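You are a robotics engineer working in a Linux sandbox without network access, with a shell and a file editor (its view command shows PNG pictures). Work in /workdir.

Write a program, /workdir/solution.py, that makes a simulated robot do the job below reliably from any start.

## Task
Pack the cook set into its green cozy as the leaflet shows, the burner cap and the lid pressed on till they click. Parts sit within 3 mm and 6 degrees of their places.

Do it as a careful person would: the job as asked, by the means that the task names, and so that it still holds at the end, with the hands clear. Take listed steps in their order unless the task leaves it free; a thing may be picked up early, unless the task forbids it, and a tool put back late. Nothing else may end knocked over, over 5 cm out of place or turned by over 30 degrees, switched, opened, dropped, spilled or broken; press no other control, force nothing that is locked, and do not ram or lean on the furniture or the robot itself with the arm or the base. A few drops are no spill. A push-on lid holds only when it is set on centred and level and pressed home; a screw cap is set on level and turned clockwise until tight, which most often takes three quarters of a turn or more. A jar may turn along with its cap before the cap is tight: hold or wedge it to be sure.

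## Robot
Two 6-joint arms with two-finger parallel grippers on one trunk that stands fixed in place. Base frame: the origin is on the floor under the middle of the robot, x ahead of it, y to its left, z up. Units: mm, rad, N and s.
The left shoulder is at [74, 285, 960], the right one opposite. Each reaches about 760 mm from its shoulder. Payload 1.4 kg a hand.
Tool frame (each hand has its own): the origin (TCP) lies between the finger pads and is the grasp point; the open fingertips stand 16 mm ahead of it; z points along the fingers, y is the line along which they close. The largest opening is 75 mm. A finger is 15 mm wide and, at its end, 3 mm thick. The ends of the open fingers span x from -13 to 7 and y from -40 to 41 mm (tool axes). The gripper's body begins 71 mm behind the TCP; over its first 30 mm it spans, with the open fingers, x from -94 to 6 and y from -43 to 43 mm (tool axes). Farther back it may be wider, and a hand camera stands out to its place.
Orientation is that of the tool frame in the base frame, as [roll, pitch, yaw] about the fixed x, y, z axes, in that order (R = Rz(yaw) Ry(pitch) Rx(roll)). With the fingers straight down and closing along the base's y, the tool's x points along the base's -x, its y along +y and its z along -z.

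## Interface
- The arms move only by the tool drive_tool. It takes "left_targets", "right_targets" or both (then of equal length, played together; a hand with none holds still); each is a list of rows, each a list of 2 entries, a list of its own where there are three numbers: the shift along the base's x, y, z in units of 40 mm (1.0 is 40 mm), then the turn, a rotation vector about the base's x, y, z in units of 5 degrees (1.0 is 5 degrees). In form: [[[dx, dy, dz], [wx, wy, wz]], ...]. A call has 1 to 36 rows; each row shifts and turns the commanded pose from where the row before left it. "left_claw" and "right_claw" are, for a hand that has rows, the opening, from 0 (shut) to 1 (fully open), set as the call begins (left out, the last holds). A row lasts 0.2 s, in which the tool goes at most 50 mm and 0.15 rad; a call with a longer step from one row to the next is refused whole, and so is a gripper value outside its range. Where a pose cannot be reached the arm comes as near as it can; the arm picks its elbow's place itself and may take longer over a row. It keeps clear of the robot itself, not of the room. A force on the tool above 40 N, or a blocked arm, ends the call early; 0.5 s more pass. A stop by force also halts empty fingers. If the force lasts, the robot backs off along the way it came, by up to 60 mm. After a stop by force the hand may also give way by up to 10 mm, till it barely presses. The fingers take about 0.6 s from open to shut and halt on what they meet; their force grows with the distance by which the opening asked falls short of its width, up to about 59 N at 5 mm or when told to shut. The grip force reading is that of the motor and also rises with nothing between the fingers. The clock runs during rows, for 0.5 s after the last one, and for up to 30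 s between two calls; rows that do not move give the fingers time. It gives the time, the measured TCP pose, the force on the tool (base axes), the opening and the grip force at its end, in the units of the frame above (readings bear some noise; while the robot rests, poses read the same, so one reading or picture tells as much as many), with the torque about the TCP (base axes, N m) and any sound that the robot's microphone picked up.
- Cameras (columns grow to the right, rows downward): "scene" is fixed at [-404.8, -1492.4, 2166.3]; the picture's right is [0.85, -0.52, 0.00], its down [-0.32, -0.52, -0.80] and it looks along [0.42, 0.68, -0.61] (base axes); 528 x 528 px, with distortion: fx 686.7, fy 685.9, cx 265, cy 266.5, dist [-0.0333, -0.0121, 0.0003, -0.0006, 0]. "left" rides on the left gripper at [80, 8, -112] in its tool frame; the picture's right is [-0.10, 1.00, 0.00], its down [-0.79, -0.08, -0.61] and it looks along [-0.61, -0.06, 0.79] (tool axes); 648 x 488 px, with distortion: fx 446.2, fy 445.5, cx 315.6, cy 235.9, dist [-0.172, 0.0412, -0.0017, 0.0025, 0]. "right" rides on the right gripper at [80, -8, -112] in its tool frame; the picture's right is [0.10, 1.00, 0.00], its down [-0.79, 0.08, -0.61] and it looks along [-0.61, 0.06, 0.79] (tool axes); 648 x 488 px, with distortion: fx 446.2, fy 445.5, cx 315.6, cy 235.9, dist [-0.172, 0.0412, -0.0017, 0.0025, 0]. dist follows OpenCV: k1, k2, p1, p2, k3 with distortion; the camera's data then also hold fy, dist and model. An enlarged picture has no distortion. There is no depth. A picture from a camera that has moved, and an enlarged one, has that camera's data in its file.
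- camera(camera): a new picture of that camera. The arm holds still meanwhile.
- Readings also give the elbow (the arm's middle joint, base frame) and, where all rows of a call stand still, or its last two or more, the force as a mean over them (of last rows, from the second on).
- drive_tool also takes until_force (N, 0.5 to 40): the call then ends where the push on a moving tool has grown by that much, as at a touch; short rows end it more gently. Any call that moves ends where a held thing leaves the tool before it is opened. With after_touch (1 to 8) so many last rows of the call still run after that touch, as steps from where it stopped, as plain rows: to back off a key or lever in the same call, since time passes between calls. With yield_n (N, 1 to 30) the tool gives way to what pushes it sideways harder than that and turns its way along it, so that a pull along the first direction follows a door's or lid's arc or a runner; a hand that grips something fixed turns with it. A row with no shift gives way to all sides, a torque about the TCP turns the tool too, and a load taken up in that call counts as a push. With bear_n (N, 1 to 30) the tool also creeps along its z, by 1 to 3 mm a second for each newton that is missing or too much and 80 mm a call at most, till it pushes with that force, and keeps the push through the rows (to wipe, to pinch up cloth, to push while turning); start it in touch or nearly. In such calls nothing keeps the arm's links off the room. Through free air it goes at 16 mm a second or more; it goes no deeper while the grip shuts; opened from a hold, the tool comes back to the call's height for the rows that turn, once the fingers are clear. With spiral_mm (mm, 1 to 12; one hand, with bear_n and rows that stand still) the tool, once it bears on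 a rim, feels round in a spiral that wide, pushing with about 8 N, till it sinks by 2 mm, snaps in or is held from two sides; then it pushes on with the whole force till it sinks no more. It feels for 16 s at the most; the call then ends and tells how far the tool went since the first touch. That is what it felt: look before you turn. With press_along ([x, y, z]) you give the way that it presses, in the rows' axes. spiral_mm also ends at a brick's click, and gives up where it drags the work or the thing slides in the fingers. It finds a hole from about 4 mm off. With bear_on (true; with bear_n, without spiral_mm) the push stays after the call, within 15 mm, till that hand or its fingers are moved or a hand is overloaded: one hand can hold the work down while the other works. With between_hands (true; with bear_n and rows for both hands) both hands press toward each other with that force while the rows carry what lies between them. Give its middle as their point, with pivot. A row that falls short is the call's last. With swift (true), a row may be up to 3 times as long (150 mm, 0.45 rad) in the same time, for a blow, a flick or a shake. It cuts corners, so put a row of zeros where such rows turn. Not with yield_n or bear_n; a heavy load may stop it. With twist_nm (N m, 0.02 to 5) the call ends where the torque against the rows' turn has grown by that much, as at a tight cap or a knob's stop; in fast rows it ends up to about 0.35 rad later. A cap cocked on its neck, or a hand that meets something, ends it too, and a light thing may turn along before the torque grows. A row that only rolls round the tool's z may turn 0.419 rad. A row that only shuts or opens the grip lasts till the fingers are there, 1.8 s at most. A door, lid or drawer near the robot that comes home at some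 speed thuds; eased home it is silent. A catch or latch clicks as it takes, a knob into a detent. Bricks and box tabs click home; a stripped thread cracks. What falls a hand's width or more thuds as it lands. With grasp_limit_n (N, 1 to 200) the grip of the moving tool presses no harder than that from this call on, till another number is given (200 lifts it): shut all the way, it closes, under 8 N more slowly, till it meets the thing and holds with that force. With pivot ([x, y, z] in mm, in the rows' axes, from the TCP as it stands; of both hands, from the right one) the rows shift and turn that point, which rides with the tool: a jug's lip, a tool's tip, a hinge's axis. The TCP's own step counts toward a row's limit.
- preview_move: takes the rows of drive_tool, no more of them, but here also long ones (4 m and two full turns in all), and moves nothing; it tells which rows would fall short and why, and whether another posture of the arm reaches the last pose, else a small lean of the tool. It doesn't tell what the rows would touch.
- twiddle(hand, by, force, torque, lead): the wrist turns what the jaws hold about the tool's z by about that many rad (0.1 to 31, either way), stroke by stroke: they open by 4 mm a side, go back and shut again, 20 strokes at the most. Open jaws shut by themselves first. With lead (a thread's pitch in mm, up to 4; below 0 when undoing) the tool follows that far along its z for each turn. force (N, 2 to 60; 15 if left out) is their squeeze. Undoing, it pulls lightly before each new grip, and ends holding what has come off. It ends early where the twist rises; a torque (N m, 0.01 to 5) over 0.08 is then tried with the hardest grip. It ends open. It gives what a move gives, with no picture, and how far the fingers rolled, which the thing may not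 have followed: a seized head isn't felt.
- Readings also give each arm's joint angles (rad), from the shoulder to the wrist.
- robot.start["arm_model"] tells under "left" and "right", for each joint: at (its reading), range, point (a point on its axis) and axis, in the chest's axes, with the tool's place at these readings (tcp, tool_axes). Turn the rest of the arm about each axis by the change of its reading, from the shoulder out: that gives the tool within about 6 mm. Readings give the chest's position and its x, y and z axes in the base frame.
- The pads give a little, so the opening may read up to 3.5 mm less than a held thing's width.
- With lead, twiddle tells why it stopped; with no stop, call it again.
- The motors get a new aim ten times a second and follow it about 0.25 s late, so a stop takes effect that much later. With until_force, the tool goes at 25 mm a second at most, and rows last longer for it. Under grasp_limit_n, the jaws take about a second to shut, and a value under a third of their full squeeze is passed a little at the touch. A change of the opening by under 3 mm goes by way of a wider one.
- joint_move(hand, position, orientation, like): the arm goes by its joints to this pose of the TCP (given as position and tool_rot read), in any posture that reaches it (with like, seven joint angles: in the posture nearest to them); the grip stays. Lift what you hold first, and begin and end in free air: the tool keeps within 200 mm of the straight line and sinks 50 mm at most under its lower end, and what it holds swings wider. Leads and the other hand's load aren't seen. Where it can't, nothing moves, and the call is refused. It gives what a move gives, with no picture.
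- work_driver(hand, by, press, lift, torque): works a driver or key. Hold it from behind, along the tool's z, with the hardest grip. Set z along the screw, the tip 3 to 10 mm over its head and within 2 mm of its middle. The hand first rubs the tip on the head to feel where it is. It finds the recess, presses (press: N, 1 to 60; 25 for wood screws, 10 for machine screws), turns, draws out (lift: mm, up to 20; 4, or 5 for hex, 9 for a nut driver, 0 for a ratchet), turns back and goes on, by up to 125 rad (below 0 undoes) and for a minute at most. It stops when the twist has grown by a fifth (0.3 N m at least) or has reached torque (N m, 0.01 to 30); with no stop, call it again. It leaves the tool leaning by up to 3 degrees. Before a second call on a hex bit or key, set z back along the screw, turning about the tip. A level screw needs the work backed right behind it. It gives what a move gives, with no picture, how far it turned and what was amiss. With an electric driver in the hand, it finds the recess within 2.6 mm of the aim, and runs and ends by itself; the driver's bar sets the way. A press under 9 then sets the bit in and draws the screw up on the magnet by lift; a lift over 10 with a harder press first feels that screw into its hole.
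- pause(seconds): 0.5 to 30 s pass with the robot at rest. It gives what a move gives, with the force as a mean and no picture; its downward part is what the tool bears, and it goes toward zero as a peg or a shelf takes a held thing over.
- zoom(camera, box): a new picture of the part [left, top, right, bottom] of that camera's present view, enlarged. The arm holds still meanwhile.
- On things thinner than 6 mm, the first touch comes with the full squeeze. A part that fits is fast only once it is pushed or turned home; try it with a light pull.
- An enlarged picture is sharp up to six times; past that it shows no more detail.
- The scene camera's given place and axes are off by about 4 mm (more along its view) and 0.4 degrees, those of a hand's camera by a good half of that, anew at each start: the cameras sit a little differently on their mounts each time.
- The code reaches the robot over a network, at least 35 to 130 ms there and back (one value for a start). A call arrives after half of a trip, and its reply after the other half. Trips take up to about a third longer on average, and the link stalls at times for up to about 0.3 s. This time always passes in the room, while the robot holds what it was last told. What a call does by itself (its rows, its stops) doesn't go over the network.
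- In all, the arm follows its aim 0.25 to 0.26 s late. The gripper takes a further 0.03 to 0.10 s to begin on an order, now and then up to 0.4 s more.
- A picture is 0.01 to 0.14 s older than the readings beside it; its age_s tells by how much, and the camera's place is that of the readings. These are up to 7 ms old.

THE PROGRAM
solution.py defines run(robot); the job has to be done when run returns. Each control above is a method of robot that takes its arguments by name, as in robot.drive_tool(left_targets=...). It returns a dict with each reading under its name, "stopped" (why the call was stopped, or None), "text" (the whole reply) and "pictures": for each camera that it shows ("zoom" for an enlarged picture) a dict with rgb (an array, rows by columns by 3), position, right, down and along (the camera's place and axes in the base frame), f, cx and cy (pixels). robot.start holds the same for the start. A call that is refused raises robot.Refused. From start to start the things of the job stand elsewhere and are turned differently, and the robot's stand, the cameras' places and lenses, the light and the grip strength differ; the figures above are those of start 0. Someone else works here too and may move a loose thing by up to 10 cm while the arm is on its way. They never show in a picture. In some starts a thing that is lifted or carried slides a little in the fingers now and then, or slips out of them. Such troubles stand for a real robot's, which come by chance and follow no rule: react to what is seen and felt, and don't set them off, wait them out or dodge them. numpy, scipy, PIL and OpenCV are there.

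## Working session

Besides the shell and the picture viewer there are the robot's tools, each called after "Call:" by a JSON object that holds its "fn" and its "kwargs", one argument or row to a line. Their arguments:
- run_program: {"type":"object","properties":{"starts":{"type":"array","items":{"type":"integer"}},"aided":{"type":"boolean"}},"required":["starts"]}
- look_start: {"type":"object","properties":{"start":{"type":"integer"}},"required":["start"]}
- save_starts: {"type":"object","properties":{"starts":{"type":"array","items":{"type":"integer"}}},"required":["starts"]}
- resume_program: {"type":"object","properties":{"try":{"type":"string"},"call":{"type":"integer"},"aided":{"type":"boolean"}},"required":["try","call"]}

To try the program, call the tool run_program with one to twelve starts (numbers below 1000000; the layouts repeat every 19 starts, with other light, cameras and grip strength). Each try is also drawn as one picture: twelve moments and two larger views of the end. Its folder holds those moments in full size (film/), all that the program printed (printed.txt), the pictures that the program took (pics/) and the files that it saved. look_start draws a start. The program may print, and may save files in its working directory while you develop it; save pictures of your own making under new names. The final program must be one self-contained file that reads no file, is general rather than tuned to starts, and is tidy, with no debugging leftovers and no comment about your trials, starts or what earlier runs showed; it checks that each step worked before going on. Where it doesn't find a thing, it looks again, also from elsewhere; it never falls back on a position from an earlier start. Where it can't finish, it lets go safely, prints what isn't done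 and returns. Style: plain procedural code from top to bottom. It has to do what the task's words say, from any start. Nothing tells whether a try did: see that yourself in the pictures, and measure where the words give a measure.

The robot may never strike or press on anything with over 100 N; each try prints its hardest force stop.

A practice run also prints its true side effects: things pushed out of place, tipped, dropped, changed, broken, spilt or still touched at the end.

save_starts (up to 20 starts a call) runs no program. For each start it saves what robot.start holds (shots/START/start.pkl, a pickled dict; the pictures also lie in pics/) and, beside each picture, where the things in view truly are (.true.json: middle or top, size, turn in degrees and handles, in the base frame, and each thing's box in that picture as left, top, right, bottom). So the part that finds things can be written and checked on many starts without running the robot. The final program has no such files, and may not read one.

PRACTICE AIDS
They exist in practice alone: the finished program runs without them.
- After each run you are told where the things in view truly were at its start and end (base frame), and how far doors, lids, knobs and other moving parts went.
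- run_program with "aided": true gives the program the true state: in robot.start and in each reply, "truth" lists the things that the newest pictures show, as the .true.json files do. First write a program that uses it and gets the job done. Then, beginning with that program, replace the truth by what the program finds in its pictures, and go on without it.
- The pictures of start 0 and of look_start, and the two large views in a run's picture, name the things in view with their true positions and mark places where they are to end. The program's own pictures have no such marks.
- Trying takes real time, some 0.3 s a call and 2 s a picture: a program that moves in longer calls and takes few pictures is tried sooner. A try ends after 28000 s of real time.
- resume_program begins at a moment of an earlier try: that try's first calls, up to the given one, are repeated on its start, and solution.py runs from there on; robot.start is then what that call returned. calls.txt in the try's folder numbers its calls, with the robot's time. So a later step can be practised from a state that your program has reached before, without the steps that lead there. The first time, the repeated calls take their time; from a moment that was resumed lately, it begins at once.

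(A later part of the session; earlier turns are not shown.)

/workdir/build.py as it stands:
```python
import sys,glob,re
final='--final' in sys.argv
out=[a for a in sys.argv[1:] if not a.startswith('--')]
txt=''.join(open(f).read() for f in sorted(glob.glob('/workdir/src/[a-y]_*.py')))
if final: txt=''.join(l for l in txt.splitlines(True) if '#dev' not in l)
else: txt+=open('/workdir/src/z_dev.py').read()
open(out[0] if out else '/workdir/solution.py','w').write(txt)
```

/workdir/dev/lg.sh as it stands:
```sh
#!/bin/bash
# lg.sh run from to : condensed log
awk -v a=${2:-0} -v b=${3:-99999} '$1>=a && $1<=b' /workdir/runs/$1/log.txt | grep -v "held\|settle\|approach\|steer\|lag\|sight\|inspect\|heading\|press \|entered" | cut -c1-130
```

Call:
{"fn": "run_program", "kwargs": {
  "starts": [33,19,20,21,22,23,26,29,31,34],
  "aided": true
}}

```text
start 33: the program ran to its end; ended at 767 s after 374 calls; force stops 0; side effects: none; picture: runs/026_start33/film.png
truly, at the start (base frame, mm): wide camp pot middle [374.0, 155.0, 782.0], turned -90.0 degrees; orange caddy middle [384.0, -200.0, 775.0], turned -90.0 degrees; brass spirit burner middle [505.0, 134.0, 768.0], turned -155.0 degrees; small fuel flask middle [354.0, -454.0, 756.0], turned -1.0 degrees; blue fuel measure middle [359.0, -347.0, 770.0], turned -82.0 degrees; yellow match case middle [516.0, -367.0, 774.0], turned -128.0 degrees; black burner cap middle [288.0, -326.0, 756.0], turned 47.0 degrees; wide camp pot lid middle [550.0, 335.0, 759.0], turned -101.0 degrees; green pot cozy middle [454.0, -20.0, 767.0], turned -90.0 degrees; cook set board middle [429.0, -20.0, 744.0], turned -90.0 degrees; cook set leaflet middle [720.0, -48.0, 873.0], turned -94.0 degrees
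truly, at the end (base frame, mm): wide camp pot middle [459.0, -22.0, 787.0], turned -142.0 degrees; orange caddy middle [460.0, -23.0, 783.0], turned -90.0 degrees; brass spirit burner middle [461.0, 13.0, 780.0], turned -120.0 degrees; yellow match case middle [419.0, -34.0, 787.0], turned -109.0 degrees; black burner cap middle [461.0, 13.0, 798.0], turned -151.0 degrees; wide camp pot lid middle [459.0, -22.0, 827.0], turned -153.0 degrees; cook set board middle [429.0, -20.0, 744.0], turned -90.0 degrees; green pot cozy middle [459.0, -22.0, 767.0], turned -89.0 degrees
The cook set is packed.

start 19: the program ran to its end; ended at 903 s after 426 calls; force stops 0; side effects: none; picture: runs/026_start19/film.png
truly, at the start (base frame, mm): wide camp pot middle [474.0, 205.0, 782.0], turned -90.0 degrees; orange caddy middle [411.0, -207.0, 775.0], turned 88.0 degrees; brass spirit burner middle [531.0, -277.0, 768.0], turned -41.0 degrees; small fuel flask middle [414.0, 47.0, 774.0], turned 64.0 degrees; yellow match case middle [354.0, -107.0, 751.0], turned -90.0 degrees; black burner cap middle [747.0, -238.0, 747.0], turned 26.0 degrees; wide camp pot lid middle [565.0, 413.0, 761.0], turned -24.0 degrees
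truly, at the end (base frame, mm): wide camp pot middle [555.0, 31.0, 787.0], turned -100.0 degrees; orange caddy middle [556.0, 31.0, 783.0], turned -92.0 degrees; brass spirit burner middle [557.0, 66.0, 780.0], turned 19.0 degrees; yellow match case middle [514.0, 21.0, 787.0], turned 106.0 degrees; black burner cap middle [557.0, 66.0, 798.0], turned 74.0 degrees; wide camp pot lid middle [555.0, 31.0, 827.0], turned -53.0 degrees
The cook set is packed.

start 20: the program ran to its end; ended at 691 s after 330 calls; force stops 0; side effects: none; picture: runs/026_start20/film.png
truly, at the start (base frame, mm): wide camp pot middle [324.0, 205.0, 782.0], turned -90.0 degrees; orange caddy middle [311.0, -141.0, 775.0], turned 10.0 degrees; brass spirit burner middle [413.0, -340.0, 768.0], turned 124.0 degrees; small fuel flask middle [292.0, -15.0, 774.0], turned -131.0 degrees; blue fuel measure middle [677.0, -198.0, 761.0], turned -171.0 degrees; yellow match case middle [244.0, -268.0, 774.0], turned -14.0 degrees; black burner cap middle [414.0, -263.0, 756.0], turned 169.0 degrees; wide camp pot lid middle [405.0, 394.0, 761.0], turned 27.0 degrees; green pot cozy middle [404.0, 30.0, 767.0], turned -90.0 degrees; cook set board middle [379.0, 30.0, 744.0], turned -90.0 degrees; cook set leaflet middle [668.0, 114.0, 873.0], turned -85.0 degrees
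truly, at the end (base frame, mm): wide camp pot middle [406.0, 27.0, 787.0], turned -51.0 degrees; orange caddy middle [408.0, 27.0, 783.0], turned -89.0 degrees; brass spirit burner middle [408.0, 63.0, 780.0], turned 155.0 degrees; wide camp pot lid middle [406.0, 27.0, 827.0], turned 17.0 degrees; green pot cozy middle [406.0, 28.0, 767.0], turned -90.0 degrees; cook set board middle [379.0, 30.0, 744.0], turned -90.0 degrees
The cook set is packed.

start 21: the program ran to its end; ended at 727 s after 357 calls; force stops 0; side effects: none; picture: runs/026_start21/film.png
truly, at the start (base frame, mm): wide camp pot middle [399.0, 297.0, 782.0], turned -46.0 degrees; orange caddy middle [421.0, -86.0, 775.0], turned 10.0 degrees; brass spirit burner middle [364.0, 42.0, 768.0], turned -59.0 degrees; small fuel flask middle [660.0, -176.0, 765.0], turned 125.0 degrees; blue fuel measure middle [349.0, -223.0, 770.0], turned 108.0 degrees; yellow match case middle [361.0, -272.0, 774.0], turned -51.0 degrees; black burner cap middle [542.0, -94.0, 756.0], turned 167.0 degrees; wide camp pot lid middle [608.0, 421.0, 760.0], turned 103.0 degrees; cook set board middle [479.0, 80.0, 744.0], turned -90.0 degrees; green pot cozy middle [504.0, 80.0, 767.0], turned -90.0 degrees
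truly, at the end (base frame, mm): wide camp pot middle [504.0, 79.0, 787.0], turned -17.0 degrees; orange caddy middle [505.0, 78.0, 783.0], turned -91.0 degrees; brass spirit burner middle [505.0, 114.0, 780.0], turned -32.0 degrees; yellow match case middle [463.0, 69.0, 787.0], turned 23.0 degrees; black burner cap middle [505.0, 114.0, 798.0], turned -136.0 degrees; wide camp pot lid middle [504.0, 79.0, 827.0], turned 60.0 degrees; cook set board middle [479.0, 80.0, 744.0], turned -90.0 degrees; green pot cozy middle [504.0, 79.0, 767.0], turned -90.0 degrees; teal pack towel middle [515.0, -662.0, 761.0]
The cook set is packed.

start 22: the program ran to its end; ended at 476 s after 238 calls; force stops 0; side effects: none; picture: runs/026_start22/film.png
truly, at the start (base frame, mm): wide camp pot middle [377.0, 255.0, 782.0], turned -107.0 degrees; orange caddy middle [434.0, -150.0, 775.0], turned -90.0 degrees; brass spirit burner middle [550.0, -135.0, 768.0], turned 95.0 degrees; small fuel flask middle [451.0, -279.0, 774.0], turned 93.0 degrees; blue fuel measure middle [301.0, -73.0, 761.0], turned -30.0 degrees; yellow match case middle [660.0, -230.0, 751.0], turned -97.0 degrees; black burner cap middle [377.0, 45.0, 756.0], turned -178.0 degrees; wide camp pot lid middle [628.0, 385.0, 758.0], turned 94.0 degrees; cook set board middle [479.0, 30.0, 744.0], turned -90.0 degrees; green pot cozy middle [504.0, 30.0, 767.0], turned -90.0 degrees; teal pack towel middle [515.0, -712.0, 761.0]
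truly, at the end (base frame, mm): wide camp pot middle [508.0, 32.0, 787.0], turned -77.0 degrees; orange caddy middle [509.0, 33.0, 783.0], turned -90.0 degrees; brass spirit burner middle [509.0, 69.0, 780.0], turned 164.0 degrees; small fuel flask middle [451.0, -279.0, 774.0], turned 93.0 degrees; blue fuel measure middle [301.0, -73.0, 761.0], turned -30.0 degrees; yellow match case middle [738.0, -276.0, 751.0], turned 39.0 degrees; black burner cap middle [509.0, 69.0, 798.0], turned 123.0 degrees; wide camp pot lid middle [628.0, 385.0, 758.0], turned 94.0 degrees
Not packed: match case, measure, flask, lid

start 23: the program ran to its end; ended at 1101 s after 492 calls; force stops 0; side effects: none; picture: runs/026_start23/film.png
truly, at the start (base frame, mm): wide camp pot middle [333.0, 342.0, 782.0], turned -99.0 degrees; orange caddy middle [330.0, -61.0, 775.0], turned 78.0 degrees; brass spirit burner middle [460.0, 14.0, 768.0], turned -177.0 degrees; small fuel flask middle [537.0, -89.0, 774.0], turned 68.0 degrees; blue fuel measure middle [488.0, -217.0, 770.0], turned -147.0 degrees; yellow match case middle [559.0, 90.0, 774.0], turned 101.0 degrees; black burner cap middle [295.0, 80.0, 756.0], turned 134.0 degrees; wide camp pot lid middle [528.0, 448.0, 761.0], turned 74.0 degrees; green pot cozy middle [454.0, 130.0, 767.0], turned -90.0 degrees; cook set board middle [429.0, 130.0, 744.0], turned -90.0 degrees; cook set leaflet middle [700.0, 120.0, 873.0], turned -93.0 degrees
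truly, at the end (base frame, mm): wide camp pot middle [458.0, 126.0, 787.0], turned -67.0 degrees; orange caddy middle [459.0, 125.0, 783.0], turned -85.0 degrees; brass spirit burner middle [457.0, 161.0, 780.0], turned -174.0 degrees; yellow match case middle [419.0, 111.0, 787.0], turned 160.0 degrees; wide camp pot lid middle [458.0, 126.0, 827.0], turned 40.0 degrees; cook set board middle [429.0, 130.0, 744.0], turned -90.0 degrees; green pot cozy middle [457.0, 126.0, 767.0], turned -89.0 degrees; teal pack towel middle [465.0, -612.0, 761.0]
The cook set is packed.

start 26: the program ran to its end; ended at 901 s after 435 calls; force stops 0; side effects: none; picture: runs/026_start26/film.png
truly, at the start (base frame, mm): wide camp pot middle [474.0, 255.0, 782.0], turned -90.0 degrees; orange caddy middle [484.0, -100.0, 775.0], turned -90.0 degrees; brass spirit burner middle [458.0, -287.0, 768.0], turned 135.0 degrees; small fuel flask middle [629.0, -207.0, 774.0], turned -73.0 degrees; blue fuel measure middle [345.0, 29.0, 753.0], turned 88.0 degrees; yellow match case middle [559.0, -203.0, 774.0], turned -13.0 degrees; black burner cap middle [565.0, -303.0, 755.0], turned 96.0 degrees; wide camp pot lid middle [659.0, 430.0, 759.0], turned -120.0 degrees; cook set board middle [529.0, 80.0, 744.0], turned -90.0 degrees; green pot cozy middle [554.0, 80.0, 767.0], turned -90.0 degrees; teal pack towel middle [565.0, -662.0, 761.0]
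truly, at the end (base frame, mm): wide camp pot middle [555.0, 78.0, 787.0], turned -142.0 degrees; orange caddy middle [557.0, 79.0, 783.0], turned -90.0 degrees; brass spirit burner middle [557.0, 115.0, 780.0], turned -106.0 degrees; yellow match case middle [515.0, 68.0, 787.0], turned 16.0 degrees; black burner cap middle [557.0, 115.0, 798.0], turned -128.0 degrees; wide camp pot lid middle [555.0, 78.0, 827.0], turned -161.0 degrees; cook set board middle [529.0, 80.0, 744.0], turned -90.0 degrees
The cook set is packed.

start 29: the program ran to its end; ended at 742 s after 355 calls; force stops 0; side effects: none; picture: runs/026_start29/film.png
truly, at the start (base frame, mm): wide camp pot middle [431.0, 398.0, 782.0], turned -105.0 degrees; orange caddy middle [369.0, -104.0, 775.0], turned 104.0 degrees; brass spirit burner middle [599.0, -153.0, 768.0], turned 138.0 degrees; small fuel flask middle [581.0, -266.0, 774.0], turned 59.0 degrees; blue fuel measure middle [377.0, 92.0, 770.0], turned 175.0 degrees; yellow match case middle [494.0, -275.0, 774.0], turned 134.0 degrees; black burner cap middle [366.0, -257.0, 756.0], turned -177.0 degrees; wide camp pot lid middle [645.0, 409.0, 759.0], turned 130.0 degrees; cook set board middle [479.0, 80.0, 744.0], turned -90.0 degrees; green pot cozy middle [504.0, 80.0, 767.0], turned -90.0 degrees
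truly, at the end (base frame, mm): wide camp pot middle [513.0, 78.0, 787.0], turned -130.0 degrees; orange caddy middle [513.0, 78.0, 783.0], turned -90.0 degrees; brass spirit burner middle [514.0, 114.0, 780.0], turned -167.0 degrees; yellow match case middle [471.0, 68.0, 787.0], turned 143.0 degrees; black burner cap middle [514.0, 114.0, 798.0], turned -68.0 degrees; wide camp pot lid middle [513.0, 78.0, 827.0], turned 107.0 degrees; cook set board middle [479.0, 80.0, 744.0], turned -90.0 degrees; green pot cozy middle [512.0, 78.0, 767.0], turned -91.0 degrees
The cook set is packed.

start 31: the program ran to its end; ended at 701 s after 350 calls; force stops 0; side effects: none; picture: runs/026_start31/film.png
truly, at the start (base frame, mm): wide camp pot middle [330.0, 255.0, 782.0], turned 84.0 degrees; orange caddy middle [380.0, -136.0, 775.0], turned 97.0 degrees; brass spirit burner middle [519.0, -50.0, 768.0], turned -90.0 degrees; small fuel flask middle [415.0, -276.0, 774.0], turned 107.0 degrees; blue fuel measure middle [330.0, -279.0, 770.0], turned 102.0 degrees; yellow match case middle [534.0, -111.0, 774.0], turned 125.0 degrees; black burner cap middle [520.0, -279.0, 756.0], turned 35.0 degrees; wide camp pot lid middle [535.0, 423.0, 761.0], turned 79.0 degrees; cook set board middle [429.0, 80.0, 744.0], turned -90.0 degrees; green pot cozy middle [454.0, 80.0, 767.0], turned -90.0 degrees; teal pack towel middle [465.0, -662.0, 761.0]
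truly, at the end (base frame, mm): wide camp pot middle [457.0, 80.0, 787.0], turned -5.0 degrees; orange caddy middle [458.0, 80.0, 783.0], turned -90.0 degrees; brass spirit burner middle [458.0, 115.0, 780.0], turned -21.0 degrees; yellow match case middle [417.0, 70.0, 787.0], turned 117.0 degrees; black burner cap middle [458.0, 115.0, 798.0], turned 90.0 degrees; wide camp pot lid middle [457.0, 80.0, 827.0], turned 6.0 degrees; cook set board middle [429.0, 80.0, 744.0], turned -90.0 degrees; green pot cozy middle [456.0, 80.0, 767.0], turned -90.0 degrees; teal pack towel middle [465.0, -662.0, 761.0]
The cook set is packed.

start 34: the program ran to its end; ended at 682 s after 355 calls; force stops 0; side effects: none; picture: runs/026_start34/film.png
truly, at the start (base frame, mm): wide camp pot middle [374.0, 228.0, 782.0], turned -159.0 degrees; orange caddy middle [370.0, -188.0, 775.0], turned -98.0 degrees; brass spirit burner middle [593.0, -347.0, 768.0], turned -6.0 degrees; small fuel flask middle [612.0, -176.0, 774.0], turned 4.0 degrees; blue fuel measure middle [425.0, -337.0, 770.0], turned -149.0 degrees; yellow match case middle [444.0, -383.0, 774.0], turned -173.0 degrees; black burner cap middle [514.0, -242.0, 756.0], turned 180.0 degrees; wide camp pot lid middle [574.0, 300.0, 761.0], turned -73.0 degrees; cook set board middle [479.0, -20.0, 744.0], turned -90.0 degrees; green pot cozy middle [504.0, -20.0, 767.0], turned -90.0 degrees
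truly, at the end (base frame, mm): wide camp pot middle [506.0, -20.0, 787.0], turned -120.0 degrees; orange caddy middle [508.0, -19.0, 783.0], turned -91.0 degrees; brass spirit burner middle [509.0, 16.0, 780.0], turned 105.0 degrees; yellow match case middle [466.0, -28.0, 787.0], turned -89.0 degrees; black burner cap middle [509.0, 16.0, 798.0], turned -132.0 degrees; wide camp pot lid middle [506.0, -20.0, 827.0], turned -110.0 degrees
The cook set is packed.
```

```bash
cd /workdir; cp -r src dev/src_026; dev/lg.sh 026_start22 0 9999 | tail -60
```

```text
   69 calib 10 top 748.34 rms 0.42 [-0.1 -0.6 0.5 -1.0 2.3 -0.1 -0.0 0.1 0.0 0.4 0.0 0.0] [0.3 -0.8 0.6 -2.6 -1.1 1.4 0.0 0.1 0.0 
   82 confirm pot left 15 0.83 [6.3 -5.9 -1.4] tilt 0.4/0 
   88 confirm lid left 16 0.69 [8.9 -9.1 -2.3] tilt 5.1/5 
  102 confirm caddy right 17 0.85 [2.7 -6.6 -1.5] tilt 0.2/0 yaw -90.3/-90 
  115 confirm burner right 18 0.81 [3.5 -10.2 -1.2] tilt 0.1/0 
  124 confirm match case right 19 0.66 [1.8 -11.8 -1.9] tilt 90.2/90 
  133 confirm measure right 20 0.89 [2.5 -4.7 0.3] tilt 0.4/0 
  140 confirm flask right 21 0.81 [2.1 -8.9 -0.9] tilt 0.4/0 
  152 confirm cap right 22 0.85 [3.7 -4.6 -0.3] tilt 0.1/0 
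  161 confirm pot left 23 0.83 [6.4 -5.8 -1.1] tilt 0.4/0 
  161 moved? burner 0.57 [-11.8 4.4 1.8] tilt 90.0/0
  170 confirm burner right 25 0.82 [2.9 -7.5 -1.2] tilt 0.2/0 
  170 moved? match case 0.52 [8.0 -29.7 -13.7] tilt 89.0/90
  177 confirm match case right 26 0.64 [1.8 -11.9 -2.0] tilt 90.1/90 
  177 PLAN pot left True g0 lean 25 cost 0.5 (pick 0.2 put 0.3)
  187    packed 27 0.86 2176.63 [-0.4 -0.3 0.0]
  200   grip width 2.10 off [1.0 0.1 -0.4]
  205   past [-77.9 -45.0 10.0] -25.74
  209    packed 32 0.82 967.95 [1.7 1.1 -1.1]
  244    packed 38 0.90 2685.59 [1.2 0.9 1.2]
  244 seated? pot 39 0.86 miss [-0.5 0.3 0.4] 0.32 yaw 30.1 TRUE pot-cozy [0.0 0.0] est [0.0 0.0]
  252 confirm caddy right 40 0.86 [2.4 -6.8 -1.1] tilt 0.1/0 yaw -90.3/-90 
  252 PLAN caddy right True g0 lean 30 cost 0.5 (pick 0.3 put 0.2)
  262    packed 42 0.89 2560.93 [-0.1 1.5 -0.0]
  274   grip width 13.00 off [0.3 -0.3 0.2]
  281    packed 46 0.89 198.72 [0.4 -0.6 -0.0]
  284    packed 47 0.91 200.38 [0.2 -0.2 -0.0]
  288    packed 48 0.90 255.34 [-0.3 0.2 -0.0]
  310    packed 49 0.78 3647.13 [-0.5 0.1 1.7]
  310 seated? caddy 50 0.84 miss [-1.4 1.1 -0.3] 0.19 yaw 0.1 TRUE [0.0 0.0 0.1] t0
  314 confirm burner right 51 0.82 [3.4 -9.8 -1.6] tilt 0.1/0 
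  314 PLAN burner right True g1 lean 35 cost 1.4 (pick 0.8 put 0.6)
  328   grip width 42.40 off [-0.3 -0.3 0.6]
  337    packed 56 0.85 1249.06 [1.3 0.1 -0.9]
  340    packed 57 0.86 1169.14 [-0.8 1.0 -0.1]
  345    packed 58 0.84 1636.25 [0.1 -0.4 -0.2]
  364    packed 59 0.83 3859.80 [-1.0 -0.3 1.1]
  364 seated? burner 60 0.83 miss [-0.4 -0.2 0.2] 0.17 yaw 170.3 TRUE [1.0 1.0 0.0] t0
  368 confirm cap right 61 0.87 [3.6 -4.3 0.2] tilt 0.3/0 
  368 moved? match case 0.63 [-59.7 350.8 8.4] tilt 90.1/90
  379 confirm match case left 63 0.00 no truth 
  379 PLAN cap left True g1 lean 20 cost 3.1 (pick 1.2 put 2.0)
  383    packed 64 0.84 4677.01 [0.5 -0.5 -0.3]
  394   grip width 44.00 off [-0.2 -0.6 1.0]
  402    packed 68 0.81 3054.85 [-0.4 -0.0 -0.7]
  406    packed 69 0.80 2496.56 [-0.3 -0.8 -0.4]
  409    packed 70 0.80 2486.40 [-0.3 0.7 -0.1]
  412    packed 71 0.80 2542.43 [-0.8 -1.0 -0.3]
  424 REPLY left None {'heard': 'snap'}
  436    packed 72 0.84 4457.43 [-0.4 -1.7 0.4]
  436 seated? cap 73 0.71 miss [0.1 -0.1 0.9] 0.51 yaw -139.5 TRUE [0.0 0.0 0.2] t0
  445 confirm match case right 74 0.66 [1.4 -9.2 -1.7] tilt 90.2/90 
  452 PLAN match case right False g0 lean 135 cost 18.3 (pick 4.4 put 1.0)
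  463 confirm match case right 78 0.72 [2.2 -13.2 -2.3] tilt 89.7/90 
  468 confirm match case right 79 0.68 [0.8 -13.6 -2.0] tilt 89.9/90 
```

View /workdir/runs/026_start22/film.png

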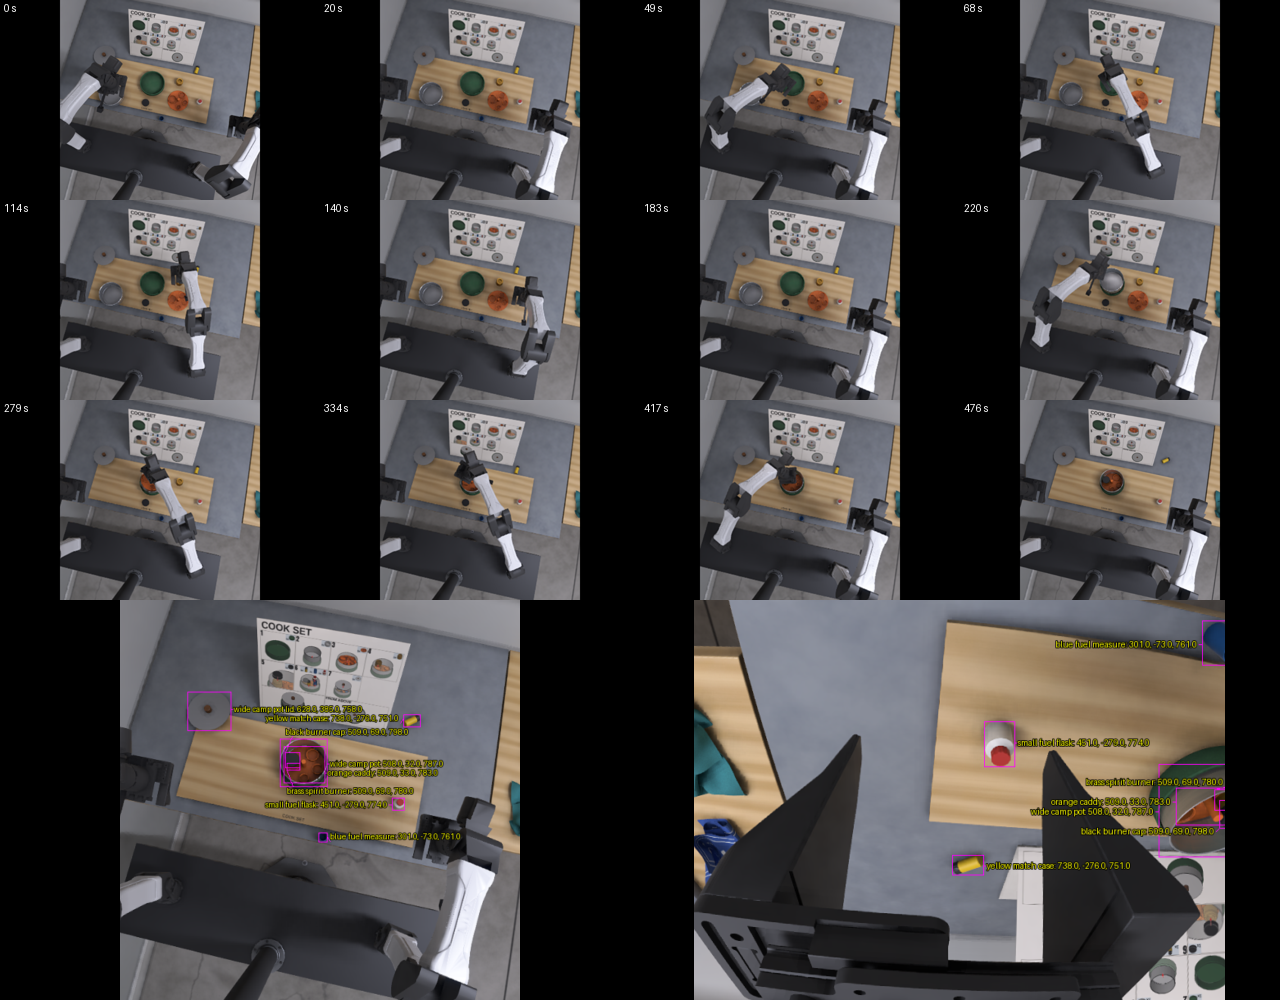

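```bash
cd /workdir && awk '$1>=440' runs/026_start22/log.txt | cut -c1-170; cat dev/r4.py; OMP_NUM_THREADS=1 python3 dev/r4.py '026_*'; tail -20 runs/026_start22/calls.txt | cut -c1-200
```

```text
  445 confirm match case right 74 0.66 [1.4 -9.2 -1.7] tilt 90.2/90 
  452 PLAN match case right False g0 lean 135 cost 18.3 (pick 4.4 put 1.0)
  458   approach 77 0.18 26.30 0.00 moved [-8.2 11.7 9.0] [-0.2 -2.1 11.0]
  463 confirm match case right 78 0.72 [2.2 -13.2 -2.3] tilt 89.7/90 
  468 confirm match case right 79 0.68 [0.8 -13.6 -2.0] tilt 89.9/90 
import sys,re; sys.path.insert(0,'/workdir/dev')
from sol import *
import glob
for run in sorted(glob.glob('/workdir/runs/%s_start*'%sys.argv[1])):
    last={}; out=[]; touched=set()
    for f in sorted(glob.glob(run+'/p/*.pkl')):
        d=pickle.load(open(f,'rb')); h=d['arms'][d['hand']]['holds']
        if h: touched.add(NAME[h[0]])
        for k,t in d['truth'].items():
            c=np.array(t['centre'],float)
            if k in last and k not in touched and np.linalg.norm(c-last[k][0])>8: out.append('%s @%d(%d packed) %s->%s t%d>%d'%(k.split()[-1],d['n'],len(d['world']['packed']),fmt(last[k][0]),fmt(c-last[k][0]),last[k][1],t.get('tilt',0)))
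            last[k]=c,t.get('tilt',0)
    print(run[-11:],*out[:4],sep=' | ')
219 440.1 s drive_tool
220 443.9 s drive_tool
221 444.6 s drive_tool
222 444.7 s zoom
223 446.1 s camera
224 451.5 s drive_tool
225 452.2 s drive_tool
226 452.3 s camera
227 457.5 s drive_tool
228 457.5 s zoom
229 459.9 s drive_tool
230 462.5 s drive_tool
231 463.2 s drive_tool
232 463.3 s zoom
233 466.8 s drive_tool
234 467.6 s drive_tool
235 467.6 s zoom
236 469.1 s camera
237 474.6 s drive_tool
238 475.6 s drive_tool
```

```bash
cd /workdir && for s in 33 19 20 21 23 26 29 31 34; do echo "== $s"; grep -h "PLAN\|LOST\|REPLY\|route\|seated?" runs/026_start$s/log.txt | cut -c1-150; done
```

```text
== 33
  175 PLAN pot right True g0 lean 30 cost 0.4 (pick 0.3 put 0.1)
  257 seated? pot 39 0.85 miss [-0.1 -0.2 0.1] 0.21 yaw -50.0 TRUE pot-cozy [1.0 0.0] est [0.0 0.0]
  261 PLAN caddy right True g0 lean 15 cost 0.3 (pick 0.1 put 0.2)
  322 seated? caddy 51 0.85 miss [0.1 1.2 0.1] 0.11 yaw 0.2 TRUE [1.0 0.0 0.1] t0
  331 PLAN burner right True g1 lean 40 cost 1.7 (pick 1.4 put 0.3)
  388 seated? burner 62 0.84 miss [0.4 -0.4 1.2] 0.08 yaw 129.9 TRUE [1.0 0.0 0.0] t0
  395 PLAN cap right True g1 lean 20 cost 3.3 (pick 1.4 put 1.9)
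  442 REPLY right None {'heard': 'snap'}
  454 seated? cap 73 0.70 miss [-0.0 -0.1 0.3] 0.08 yaw -100.0 TRUE [0.0 0.0 0.2] t0
  459 PLAN match case right True g0 lean 15 cost 0.6 (pick 0.1 put 0.4)
  507 seated? match case 84 0.69 miss [0.5 0.4 -0.3] 0.32 yaw 114.8 TRUE [0.0 0.0 0.5] t0
  512 PLAN measure right True g0 lean 5 cost 0.7 (pick 0.1 put 0.6)
  564 seated? measure 95 0.86 miss [-0.5 0.1 0.2] 0.38 yaw 49.5 TRUE [0.0 0.0 0.0] t0
  578 PLAN flask right False g0 lean 90 cost 12.1 (pick 3.5 put 0.7)
  618 PLAN flask right True g1 lean 50 cost 2.5 (pick 2.2 put 0.3)
  670 seated? flask 112 0.79 miss [-0.4 0.2 0.3] 0.03 yaw 90.0 TRUE [0.0 -0.0 0.5] t0
  678 PLAN lid left True g0 lean 30 cost 0.6 (pick 0.4 put 0.2)
  750 REPLY left None {'heard': 'snap'}
  762 seated? lid 126 0.83 miss [1.3 0.3 -0.7] 0.45 yaw -0.1 TRUE [0.0 0.0 1.4] t0
== 19
    0 route right room -7
  164 PLAN pot left True g1 lean 25 cost 0.5 (pick 0.2 put 0.3)
  227 seated? pot 36 0.81 miss [-1.0 0.6 1.0] 0.29 yaw -9.8 TRUE pot-cozy [-1.0 1.0] est [0.0 0.0]
  246 PLAN caddy right False g0 lean 20 cost 5.8 (pick 0.1 put 0.0)
  312 PLAN caddy right True g0 lean 35 cost 0.7 (pick 0.4 put 0.3)
  384 seated? caddy 57 0.84 miss [-1.4 1.4 0.2] 0.04 yaw -0.0 TRUE [1.0 2.0 0.1] t0
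  388 PLAN burner right True g1 lean 40 cost 2.0 (pick 1.0 put 1.0)
  449 seated? burner 68 0.86 miss [-0.2 -0.2 0.5] 0.06 yaw 149.5 TRUE [0.7 1.0 0.0] t0
  454 PLAN cap right True g1 lean 50 cost 6.4 (pick 3.3 put 3.1)
  500 REPLY right None {'heard': 'snap'}
  513 seated? cap 78 0.71 miss [0.0 -0.2 -0.2] 0.27 yaw 34.9 TRUE [0.0 0.0 0.2] t0
  535 PLAN match case left False g0 lean -50 cost 10.3 (pick 3.0 put 1.4)
  583 PLAN match case left True g1 lean 25 cost 0.9 (pick 0.5 put 0.5)
  642 seated? match case 99 0.68 miss [0.1 0.5 -0.1] 0.28 yaw 161.0 TRUE [0.3 -0.5 0.5] t0
  657 PLAN measure right False g0 lean 15 cost 6.6 (pick 0.1 put 0.0)
  702 PLAN measure left True g1 lean 45 cost 1.6 (pick 1.0 put 0.5)
  755 seated? measure 117 0.88 miss [-0.6 1.8 1.5] 0.22 yaw -57.5 TRUE [0.5 -0.2 0.0] t0
  761 PLAN flask left True g0 lean 40 cost 1.4 (pick 0.6 put 0.8)
  811 seated? flask 127 0.79 miss [-0.2 -0.0 0.6] 0.10 yaw -3.6 TRUE [0.7 0.3 0.5] t0
  816 PLAN lid left True g0 lean 35 cost 0.7 (pick 0.5 put 0.2)
  885 REPLY left None {'heard': 'snap'}
  898 seated? lid 141 0.76 miss [1.0 -0.3 0.0] 0.24 yaw -13.1 TRUE [0.0 0.0 1.4] t0
== 20
  167 PLAN pot left True g0 lean 20 cost 0.4 (pick 0.2 put 0.2)
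  228 seated? pot 35 0.83 miss [-0.4 0.4 0.2] 0.42 yaw 39.8 TRUE pot-cozy [1.0 1.0] est [0.0 0.0]
  257 PLAN caddy right True g0 lean 15 cost 0.4 (pick 0.2 put 0.2)
  315 seated? caddy 47 0.81 miss [0.2 1.3 0.6] 0.09 yaw 0.0 TRUE [1.0 0.0 0.1] t0
  320 PLAN burner right True g1 lean 30 cost 1.1 (pick 0.7 put 0.3)
  373 seated? burner 57 0.78 miss [0.7 0.0 0.9] 0.07 yaw 125.2 TRUE [0.0 -1.0 0.0] t0
  378 PLAN cap right True g1 lean 15 cost 2.8 (pick 1.0 put 1.9)
  419 REPLY right None {'heard': 'snap'}
  431 seated? cap 67 0.68 miss [0.1 -0.2 0.1] 0.55 yaw -85.1 TRUE [0.0 0.0 0.2] t0
  437 PLAN match case right True g0 lean 10 cost 0.8 (pick 0.4 put 0.4)
  488 seated? match case 77 0.66 miss [0.0 0.2 -0.1] 0.19 yaw -125.2 TRUE [0.0 0.0 0.5] t0
  493 PLAN measure right True g1 lean 45 cost 5.5 (pick 1.2 put 4.3)
  545 seated? measure 87 0.81 miss [0.7 -0.1 1.3] 0.09 yaw 35.0 TRUE [1.0 -1.0 0.0] t0
  549 PLAN flask left True g1 lean 25 cost 1.4 (pick 1.1 put 0.3)
  602 seated? flask 97 0.74 miss [-0.4 0.2 0.5] 0.20 yaw 125.4 TRUE [0.7 -0.7 0.5] t0
  607 PLAN lid left True g0 lean 20 cost 0.4 (pick 0.2 put 0.2)
  674 REPLY left None {'heard': 'snap'}
  686 seated? lid 111 0.83 miss [-0.2 -1.6 -0.6] 0.29 yaw -51.4 TRUE [0.0 0.0 1.4] t0
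== 21
  164 PLAN pot left True g0 lean 20 cost 0.3 (pick 0.1 put 0.2)
  232 seated? pot 39 0.85 miss [-0.2 0.3 0.3] 0.17 yaw 30.1 TRUE pot-cozy [0.0 0.0] est [0.0 0.0]
  236 PLAN caddy left True g0 lean 25 cost 0.7 (pick 0.4 put 0.2)
  295 seated? caddy 49 0.84 miss [-0.7 0.1 0.6] 0.30 yaw 0.0 TRUE [0.0 0.0 0.1] t0
  299 PLAN burner left True g1 lean 5 cost 1.1 (pick 0.6 put 0.5)
  354 seated? burner 60 0.82 miss [-0.6 -0.2 1.2] 0.17 yaw 114.8 TRUE [-0.6 0.0 0.0] t0
  362 PLAN cap right True g1 lean 40 cost 4.5 (pick 2.4 put 2.1)
  407 REPLY right None {'heard': 'snap'}
  419 seated? cap 70 0.68 miss [-0.1 -0.3 0.1] 0.12 yaw -14.2 TRUE [0.0 0.0 0.2] t0
  424 PLAN match case right True g1 lean 25 cost 1.1 (pick 0.6 put 0.6)
  471 seated? match case 79 0.64 miss [-0.5 -0.0 0.1] 0.52 yaw 165.0 TRUE [0.0 0.0 0.5] t0
  476 PLAN measure left True g1 lean 40 cost 1.2 (pick 1.0 put 0.2)
  532 seated? measure 89 0.90 miss [-1.7 -1.0 2.1] 0.22 yaw 84.2 TRUE [0.2 1.1 0.0] t0
  547 PLAN flask right False g0 lean 100 cost 13.0 (pick 3.8 put 1.0)
  587 PLAN flask right True g1 lean 50 cost 4.8 (pick 4.1 put 0.7)
  644 seated? flask 107 0.77 miss [-0.2 0.3 0.4] 0.12 yaw 101.9 TRUE [1.3 0.7 0.5] t0
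  653 PLAN lid left True g0 lean 30 cost 0.7 (pick 0.6 put 0.1)
  710 REPLY left None {'heard': 'snap'}
  722 seated? lid 120 0.83 miss [0.6 -1.2 0.1] 0.21 yaw -59.2 TRUE [0.0 0.0 1.4] t0
== 23
   39 route right room -9
   60 route right room 7
  178 PLAN pot left True g0 lean 20 cost 0.4 (pick 0.2 put 0.2)
  240 seated? pot 37 0.84 miss [-0.4 -0.0 0.3] 0.38 yaw 29.8 TRUE pot-cozy [0.0 -1.0] est [0.0 0.0]
  245 PLAN caddy left True g0 lean 10 cost 0.6 (pick 0.3 put 0.3)
  314 seated? caddy 47 0.83 miss [-0.6 0.3 0.4] 0.19 yaw -0.2 TRUE [1.0 1.0 0.1] t0
  318 PLAN burner left True g1 lean 10 cost 1.2 (pick 0.7 put 0.5)
  369 seated? burner 57 0.84 miss [-0.7 -0.2 0.9] 0.34 yaw 89.9 TRUE [0.0 0.0 0.0] t0
  374 PLAN cap left True g0 lean 0 cost 2.5 (pick 0.8 put 1.7)
  417 REPLY left None {'heard': 'snap'}
  430 seated? cap 68 0.69 miss [0.5 0.1 0.3] 0.68 yaw -150.0 TRUE [0.0 0.0 0.2] t0
  451 PLAN match case left True g1 lean 20 cost 1.2 (pick 0.9 put 0.3)
  501 seated? match case 79 0.69 miss [-0.1 0.3 0.2] 0.70 yaw 110.0 TRUE [0.8 -0.3 0.5] t0
  510 PLAN measure left True g1 lean 50 cost 3.3 (pick 1.5 put 1.7)
  681 PLAN measure left True g1 lean 50 cost 5.6 (pick 3.4 put 2.1)
  871 PLAN measure right False g0 lean 15 cost 6.1 (pick 0.1 put 0.0)
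  909 PLAN measure left True g1 lean 35 cost 1.0 (pick 0.7 put 0.3)
  963 seated? measure 137 0.90 miss [-0.7 0.3 0.8] 0.18 yaw 77.4 TRUE [0.9 0.2 0.0] t0
  971 PLAN flask left True g0 lean 40 cost 1.4 (pick 0.8 put 0.6)
 1026 seated? flask 147 0.79 miss [0.4 0.5 0.0] 0.13 yaw 90.0 TRUE [0.6 -0.4 0.5] t0
 1032 PLAN lid left True g0 lean 25 cost 0.4 (pick 0.3 put 0.2)
 1084 REPLY left None {'heard': 'snap'}
 1096 seated? lid 160 0.81 miss [0.5 -1.5 -0.7] 0.32 yaw -51.8 TRUE [0.0 0.0 1.4] t0
== 26
  188 PLAN pot left True g1 lean 25 cost 0.5 (pick 0.2 put 0.3)
  259 seated? pot 40 0.83 miss [-0.3 0.2 -0.0] 0.42 yaw -54.9 TRUE pot-cozy [1.0 0.0] est [0.0 0.0]
  268 PLAN caddy left True g0 lean 40 cost 0.6 (pick 0.6 put 0.0)
  330 seated? caddy 50 0.80 miss [0.4 -0.9 0.6] 0.24 yaw -0.3 TRUE [-1.0 -1.0 0.1] t0
  348 PLAN burner right True g1 lean 45 cost 3.8 (pick 1.2 put 2.6)
  426 seated? burner 65 0.86 miss [0.3 -0.9 1.1] 0.09 yaw -151.0 TRUE [0.4 0.0 0.0] t0
  437 PLAN cap right True g0 lean 45 cost 3.9 (pick 1.4 put 2.5)
  485 REPLY right None {'heard': 'snap'}
  498 seated? cap 76 0.72 miss [-0.4 1.0 0.8] 0.31 yaw 34.7 TRUE [0.0 0.0 0.2] t0
  503 PLAN match case right True g1 lean 30 cost 2.9 (pick 0.5 put 2.4)
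  553 seated? match case 86 0.70 miss [0.1 -0.5 0.5] 0.71 yaw 156.6 TRUE [1.2 0.3 0.5] t0
  583 PLAN measure left False g0 lean -65 cost 14.9 (pick 2.4 put 1.2)
  628 PLAN measure left False g0 lean -40 cost 8.0 (pick 1.4 put 0.3)
  670 PLAN measure left True g1 lean 40 cost 1.4 (pick 0.9 put 0.5)
  722 seated? measure 113 0.89 miss [-0.3 0.2 0.7] 0.31 yaw 55.7 TRUE [0.0 0.0 0.0] t0
  731 PLAN flask right True g1 lean 45 cost 2.0 (pick 1.5 put 0.5)
  808 seated? flask 126 0.78 miss [-0.4 0.5 0.0] 0.18 yaw -52.4 TRUE [-0.3 0.3 0.5] t0
  817 PLAN lid left True g0 lean 40 cost 1.1 (pick 1.0 put 0.1)
  883 REPLY left None {'heard': 'snap'}
  896 seated? lid 141 0.82 miss [0.6 0.6 0.6] 0.33 yaw 31.7 TRUE [0.0 0.0 1.4] t0
== 29
  173 PLAN pot left True g0 lean 20 cost 0.4 (pick 0.1 put 0.3)
  258 seated? pot 37 0.83 miss [-0.3 0.1 0.2] 0.41 yaw -20.1 TRUE pot-cozy [0.0 -1.0] est [0.0 0.0]
  262 PLAN caddy left True g0 lean 20 cost 0.8 (pick 0.4 put 0.4)
  335 seated? caddy 49 0.82 miss [1.0 1.4 0.3] 0.17 yaw 0.3 TRUE [1.0 -1.0 0.1] t0
  343 PLAN burner right True g1 lean 40 cost 1.5 (pick 1.0 put 0.6)
  396 seated? burner 60 0.79 miss [0.3 -1.2 1.3] 0.19 yaw 160.2 TRUE [0.4 1.0 0.0] t0
  402 PLAN cap right True g1 lean 35 cost 4.4 (pick 2.3 put 2.1)
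  449 REPLY right None {'heard': 'snap'}
  462 seated? cap 70 0.79 miss [0.3 -0.1 0.6] 0.61 yaw -139.7 TRUE [0.0 0.0 0.2] t0
  466 PLAN match case right True g1 lean 25 cost 1.0 (pick 0.4 put 0.6)
  511 seated? match case 79 0.63 miss [-0.0 -0.1 0.6] 0.27 yaw 105.3 TRUE [0.0 1.0 0.5] t0
  515 PLAN measure left True g1 lean 35 cost 1.2 (pick 0.7 put 0.4)
  580 seated? measure 91 0.89 miss [-0.8 -0.8 0.6] 0.20 yaw 140.0 TRUE [0.0 1.0 0.0] t0
  588 PLAN flask right True g1 lean 40 cost 1.8 (pick 1.4 put 0.4)
  646 seated? flask 103 0.78 miss [-0.4 -0.4 0.6] 0.19 yaw 110.2 TRUE [0.0 1.0 0.5] t0
  655 PLAN lid left True g0 lean 35 cost 0.8 (pick 0.8 put 0.1)
  724 REPLY left None {'heard': 'snap'}
  737 seated? lid 117 0.78 miss [1.5 -0.0 -0.7] 0.27 yaw 12.0 TRUE [0.0 0.0 1.4] t0
== 31
    0 route right room 10
  177 PLAN pot left True g1 lean 20 cost 0.4 (pick 0.2 put 0.2)
  252 seated? pot 39 0.78 miss [-0.2 0.2 -0.0] 0.36 yaw -90.0 TRUE pot-cozy [1.0 0.0] est [0.0 0.0]
  256 PLAN caddy left True g0 lean 25 cost 1.0 (pick 0.6 put 0.4)
  316 seated? caddy 48 0.78 miss [-0.2 0.2 0.3] 0.04 yaw 0.4 TRUE [0.0 0.0 0.1] t0
  325 PLAN burner right True g1 lean 35 cost 1.5 (pick 1.0 put 0.5)
  381 seated? burner 60 0.80 miss [1.0 -0.7 0.9] 0.20 yaw 159.6 TRUE [0.0 0.0 0.0] t0
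  386 PLAN cap right True g1 lean 30 cost 3.9 (pick 1.8 put 2.1)
  431 REPLY right None {'heard': 'snap'}
  443 seated? cap 72 0.68 miss [-0.2 0.3 0.1] 0.56 yaw -14.5 TRUE [0.0 0.0 0.2] t0
  447 PLAN match case right True g1 lean 20 cost 0.9 (pick 0.4 put 0.4)
  492 seated? match case 82 0.65 miss [0.1 0.0 0.6] 0.56 yaw 85.0 TRUE [1.0 0.0 0.5] t0
  497 PLAN measure right True g1 lean 15 cost 3.4 (pick 0.5 put 2.9)
  553 seated? measure 94 0.81 miss [-0.1 -0.9 0.6] 0.15 yaw -119.7 TRUE [-1.0 0.0 0.0] t0
  558 PLAN flask right True g1 lean 35 cost 1.7 (pick 1.3 put 0.4)
  606 seated? flask 104 0.79 miss [-0.5 -0.2 0.7] 0.09 yaw -134.7 TRUE [0.0 1.0 0.5] t0
  615 PLAN lid left True g0 lean 30 cost 0.5 (pick 0.4 put 0.1)
  683 REPLY left None {'heard': 'snap'}
  694 seated? lid 119 0.81 miss [-1.1 1.1 -0.4] 0.22 yaw 41.6 TRUE [0.0 0.0 1.4] t0
== 34
  156 PLAN pot left True g0 lean 20 cost 0.5 (pick 0.1 put 0.3)
  218 seated? pot 36 0.79 miss [-0.7 0.3 0.7] 0.52 yaw 39.9 TRUE pot-cozy [-1.0 0.0] est [0.0 0.0]
  242 PLAN caddy right True g0 lean 20 cost 0.5 (pick 0.2 put 0.2)
  303 seated? caddy 52 0.82 miss [-0.6 0.6 0.3] 0.22 yaw -0.1 TRUE [0.0 1.0 0.1] t0
  308 PLAN burner right True g1 lean 35 cost 1.2 (pick 0.8 put 0.4)
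  367 seated? burner 65 0.81 miss [0.2 -0.4 0.2] 0.23 yaw -159.8 TRUE [0.0 0.0 0.0] t0
  371 PLAN cap right True g1 lean 30 cost 3.7 (pick 1.8 put 2.0)
  388 PLAN cap right True g1 lean 30 cost 3.7 (pick 1.8 put 2.0)
  430 REPLY right None {'heard': 'snap'}
  442 seated? cap 80 0.69 miss [-0.2 0.2 0.2] 0.33 yaw -59.7 TRUE [0.0 0.0 0.2] t0
  447 PLAN match case right True g0 lean 15 cost 0.6 (pick 0.2 put 0.4)
  496 seated? match case 90 0.68 miss [-1.0 1.4 -0.9] 0.36 yaw -174.8 TRUE [1.2 0.3 0.5] t0
  501 PLAN measure right True g1 lean 15 cost 0.9 (pick 0.3 put 0.6)
  552 seated? measure 101 0.82 miss [-0.2 0.6 0.6] 0.22 yaw 174.5 TRUE [1.0 0.0 0.0] t0
  556 PLAN flask right True g1 lean 40 cost 1.6 (pick 1.4 put 0.2)
  601 seated? flask 111 0.78 miss [0.4 0.1 0.6] 0.15 yaw -39.6 TRUE [0.3 -0.3 0.5] t0
  610 PLAN lid left True g0 lean 30 cost 0.6 (pick 0.4 put 0.3)
  664 REPLY left None {'heard': 'snap'}
  677 seated? lid 124 0.83 miss [0.8 -0.9 0.1] 0.46 yaw -71.7 TRUE [0.0 0.0 1.4] t0
```

```bash
cd /workdir && awk '$1>=500 && $1<=700' runs/026_start23/log.txt | grep -v "settle" | cut -c1-150; OMP_NUM_THREADS=1 python3 dev/r4.py '02[3456]'
```

```text
  501    packed 78 0.81 4495.90 [0.8 1.1 0.9]
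  501 inspect left 78 TRUE pot-cozy [1.0 0.0] est [0.0 0.0]
  501 seated? match case 79 0.69 miss [-0.1 0.3 0.2] 0.70 yaw 110.0 TRUE [0.8 -0.3 0.5] t0
  510 confirm measure right 80 0.87 [-7.5 -10.3 -1.2] tilt 0.4/0 
  510 PLAN measure left True g1 lean 50 cost 3.3 (pick 1.5 put 1.7)
  520   approach 82 0.86 18.00 0.80 moved [1.8 3.7 -2.4] [0.4 0.4 -0.0]
  524   approach 83 0.86 23.14 0.72 moved [0.3 -0.7 1.6] [-0.1 -0.1 0.0]
  527     lag [-3.6 0.4 -7.0]
  529   grip width 24.70 off [-5.0 1.3 -2.2]
  531   held 84 0.78 0.78 moved [-1.1 0.1 -0.8] [0.1 0.0 -0.1]
  531   heading 5.00 0.92
  538   held 85 0.84 0.84 moved [0.4 -0.1 -0.3] [0.1 -0.1 -0.1]
  538    packed 85 0.84 694.07 [1.1 -3.6 -1.2]
  538   steer 85 0.00 h 72.93 miss [-0.7 4.5 0.4] 0.30 TRUE [-2.8 1.1 73.0] t1
  541   held 86 0.82 0.82 moved [0.1 0.0 -0.2] [-0.1 0.2 0.2]
  541    packed 86 0.88 679.58 [-0.0 0.3 -0.1]
  541   steer 86 0.00 h 72.93 miss [-3.1 2.5 -1.3] 0.33 TRUE [-1.8 -2.9 71.0] t1
  544   held 87 0.80 0.80 moved [0.1 0.0 -0.1] [-0.1 0.1 0.1]
  544    packed 87 0.85 671.24 [-0.5 -0.1 -0.0]
  544   steer 87 0.00 h 72.93 miss [-2.8 1.2 -1.5] 0.19 TRUE [1.2 -4.9 71.0] t1
  549   steer 88 0.00 h 18 miss [-0.0 -1.0 -0.5] 0.12 TRUE [4.2 -6.9 17.0] t0
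  552   steer 89 0.00 h 18 miss [0.3 -0.5 -0.7] 0.08 TRUE [5.2 -5.9 17.0] t1
  557     lag [0.5 -2.6 8.2]
  561     lag [1.0 -2.8 8.1]
  565     lag [0.6 -4.0 7.1]
  568   entered False TRUE [6.2 -8.9 12.0] t1
  576   held 90 0.83 0.83 moved [-0.3 0.1 0.3] [0.0 0.1 -0.0]
  576   heading 10.00 0.58
  581   held 91 0.80 0.80 moved [0.4 0.0 -0.3] [-0.1 0.0 0.1]
  581    packed 91 0.80 643.81 [0.7 -0.5 -0.1]
  581   steer 91 0.00 h 72.93 miss [7.8 2.3 -3.0] 0.21 TRUE [2.2 -3.9 69.0] t1
  584   held 92 0.80 0.80 moved [0.1 -0.0 0.0] [0.0 -0.3 -0.0]
  584    packed 92 0.78 629.81 [-0.1 -0.3 -0.1]
  584   steer 92 0.00 h 72.93 miss [0.8 1.7 -0.9] 0.23 TRUE [-5.8 -5.9 71.0] t1
  589   steer 93 0.00 h 18 miss [1.1 -1.0 0.9] 0.28 TRUE [-4.8 -8.9 18.0] t1
  591   steer 94 0.00 h 18 miss [-0.2 -0.1 -1.5] 0.12 TRUE [-6.8 -7.9 16.0] t1
  597     lag [0.2 -2.0 8.9]
  601     lag [0.1 -2.6 8.2]
  605     lag [0.4 -2.8 7.6]
  608   entered False TRUE [-4.5 -8.9 12.0] t1
  615   held 95 0.83 0.83 moved [-0.5 0.1 0.5] [0.0 0.1 -0.1]
  615   heading 355.00 1.67
  621   held 96 0.81 0.81 moved [0.4 -0.0 -0.4] [-0.1 0.1 0.1]
  621    packed 96 0.78 682.56 [-2.4 -2.3 0.2]
  621   steer 96 0.00 h 72.91 miss [0.4 0.9 -2.3] 0.34 TRUE [-7.5 -5.9 70.0] t1
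  625   steer 97 0.00 h 18 miss [-0.3 -0.0 -2.5] 0.11 TRUE [-8.5 -6.9 15.0] t1
  631     lag [-0.0 -2.0 8.7]
  634     lag [-0.0 -2.3 8.2]
  638     lag [0.3 -0.9 7.6]
  641   entered False TRUE [-6.5 -8.9 12.0] t1
  649   held 98 0.83 0.83 moved [-0.4 0.0 0.3] [0.0 -0.1 -0.1]
  654   held 99 0.81 0.81 moved [0.1 0.0 0.0] [0.0 0.1 -0.0]
  681 confirm measure right 100 0.88 [-7.6 -9.9 -1.1] tilt 0.4/0 
  681 PLAN measure left True g1 lean 50 cost 5.6 (pick 3.4 put 2.1)
  691    packed 102 0.72 4521.66 [-0.1 2.4 1.1]
  691    packed 102 0.74 4535.61 [0.0 0.1 0.1]
  691 inspect left 102 TRUE pot-cozy [0.0 -1.0] est [0.0 0.0]
  699   approach 103 0.86 18.56 0.80 moved [1.6 2.3 -1.3] [0.3 0.2 0.0]
/023_start6
/024_start0
024_start11
/024_start2 | burner @19(0 packed) [364.0 42.0 768.0]->[8.0 56.0 0.0] t0>0
/024_start5
/024_start6 | pot @27(1 packed) [374.0 205.0 782.0]->[45.0 -23.0 0.0] t0>0
/024_start7 | cozy @197(4 packed) [556.0 81.0 767.0]->[4.0 11.0 0.0] t0>0 | cozy @198(4 packed) [560.0 92.0 767.0]->[5.0 9.0 0.0] t0>0
/024_start8
/024_start9
025_start11
025_start13
025_start14
025_start16
025_start17
025_start18
025_start27
/025_start7
026_start19
026_start20
026_start21
026_start22 | case @77(5 packed) [660.0 -230.0 751.0]->[78.0 -46.0 0.0] t90>90
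026_start23
026_start26
026_start29
026_start31
026_start33
026_start34 | cap @68(4 packed) [514.0 -242.0 756.0]->[25.0 91.0 0.0] t0>0
```

```bash
cd /workdir && python3 build.py dev/sol.py && cat dev/v.py && OMP_NUM_THREADS=1 python3 dev/v.py 026_start23 3 640 85 85r 86 87 88 88r
```

```text
"""python3 dev/v.py run cols width n n n : pictures with the believed poses after they were taken"""
import sys; sys.path.insert(0,'/workdir/dev')
from sol import *
from show import sheet
import glob,os
run=glob.glob('/workdir/runs/'+sys.argv[1])[0]; ims=[]
for n in sys.argv[4:]:
    raw=n.endswith('r'); n=int(n.rstrip('r')); p=load_pic(f'{run}/p/{n:03d}.pkl',True)
    f=f'{run}/p/{n+1:03d}.pkl'; items=[]
    if os.path.exists(f) and not raw:
        holds=arms[p['hand']]['holds']; q=load_pic(f,True); a=arms[p['hand']]
        if not(holds and a['holds']): a['holds']=holds
        items=[(SHAPE[k],T,screens(p,[k],T[:3,3])) for k,T in world['parts'].items() if not(a['holds'] and k==a['holds'][0])]
        if a['holds']: T=true_pose(p['hand'],p['joints'])@a['holds'][1]; items.append((SHAPE[a['holds'][0]],T,screens(p,[a['holds'][0]],T[:3,3])))
    im=draw(p,items); cv2.putText(im,str(n),(4,24),0,.9,(255,0,255),2); ims.append(im)
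sheet(ims,int(sys.argv[2]),int(sys.argv[3]))
```

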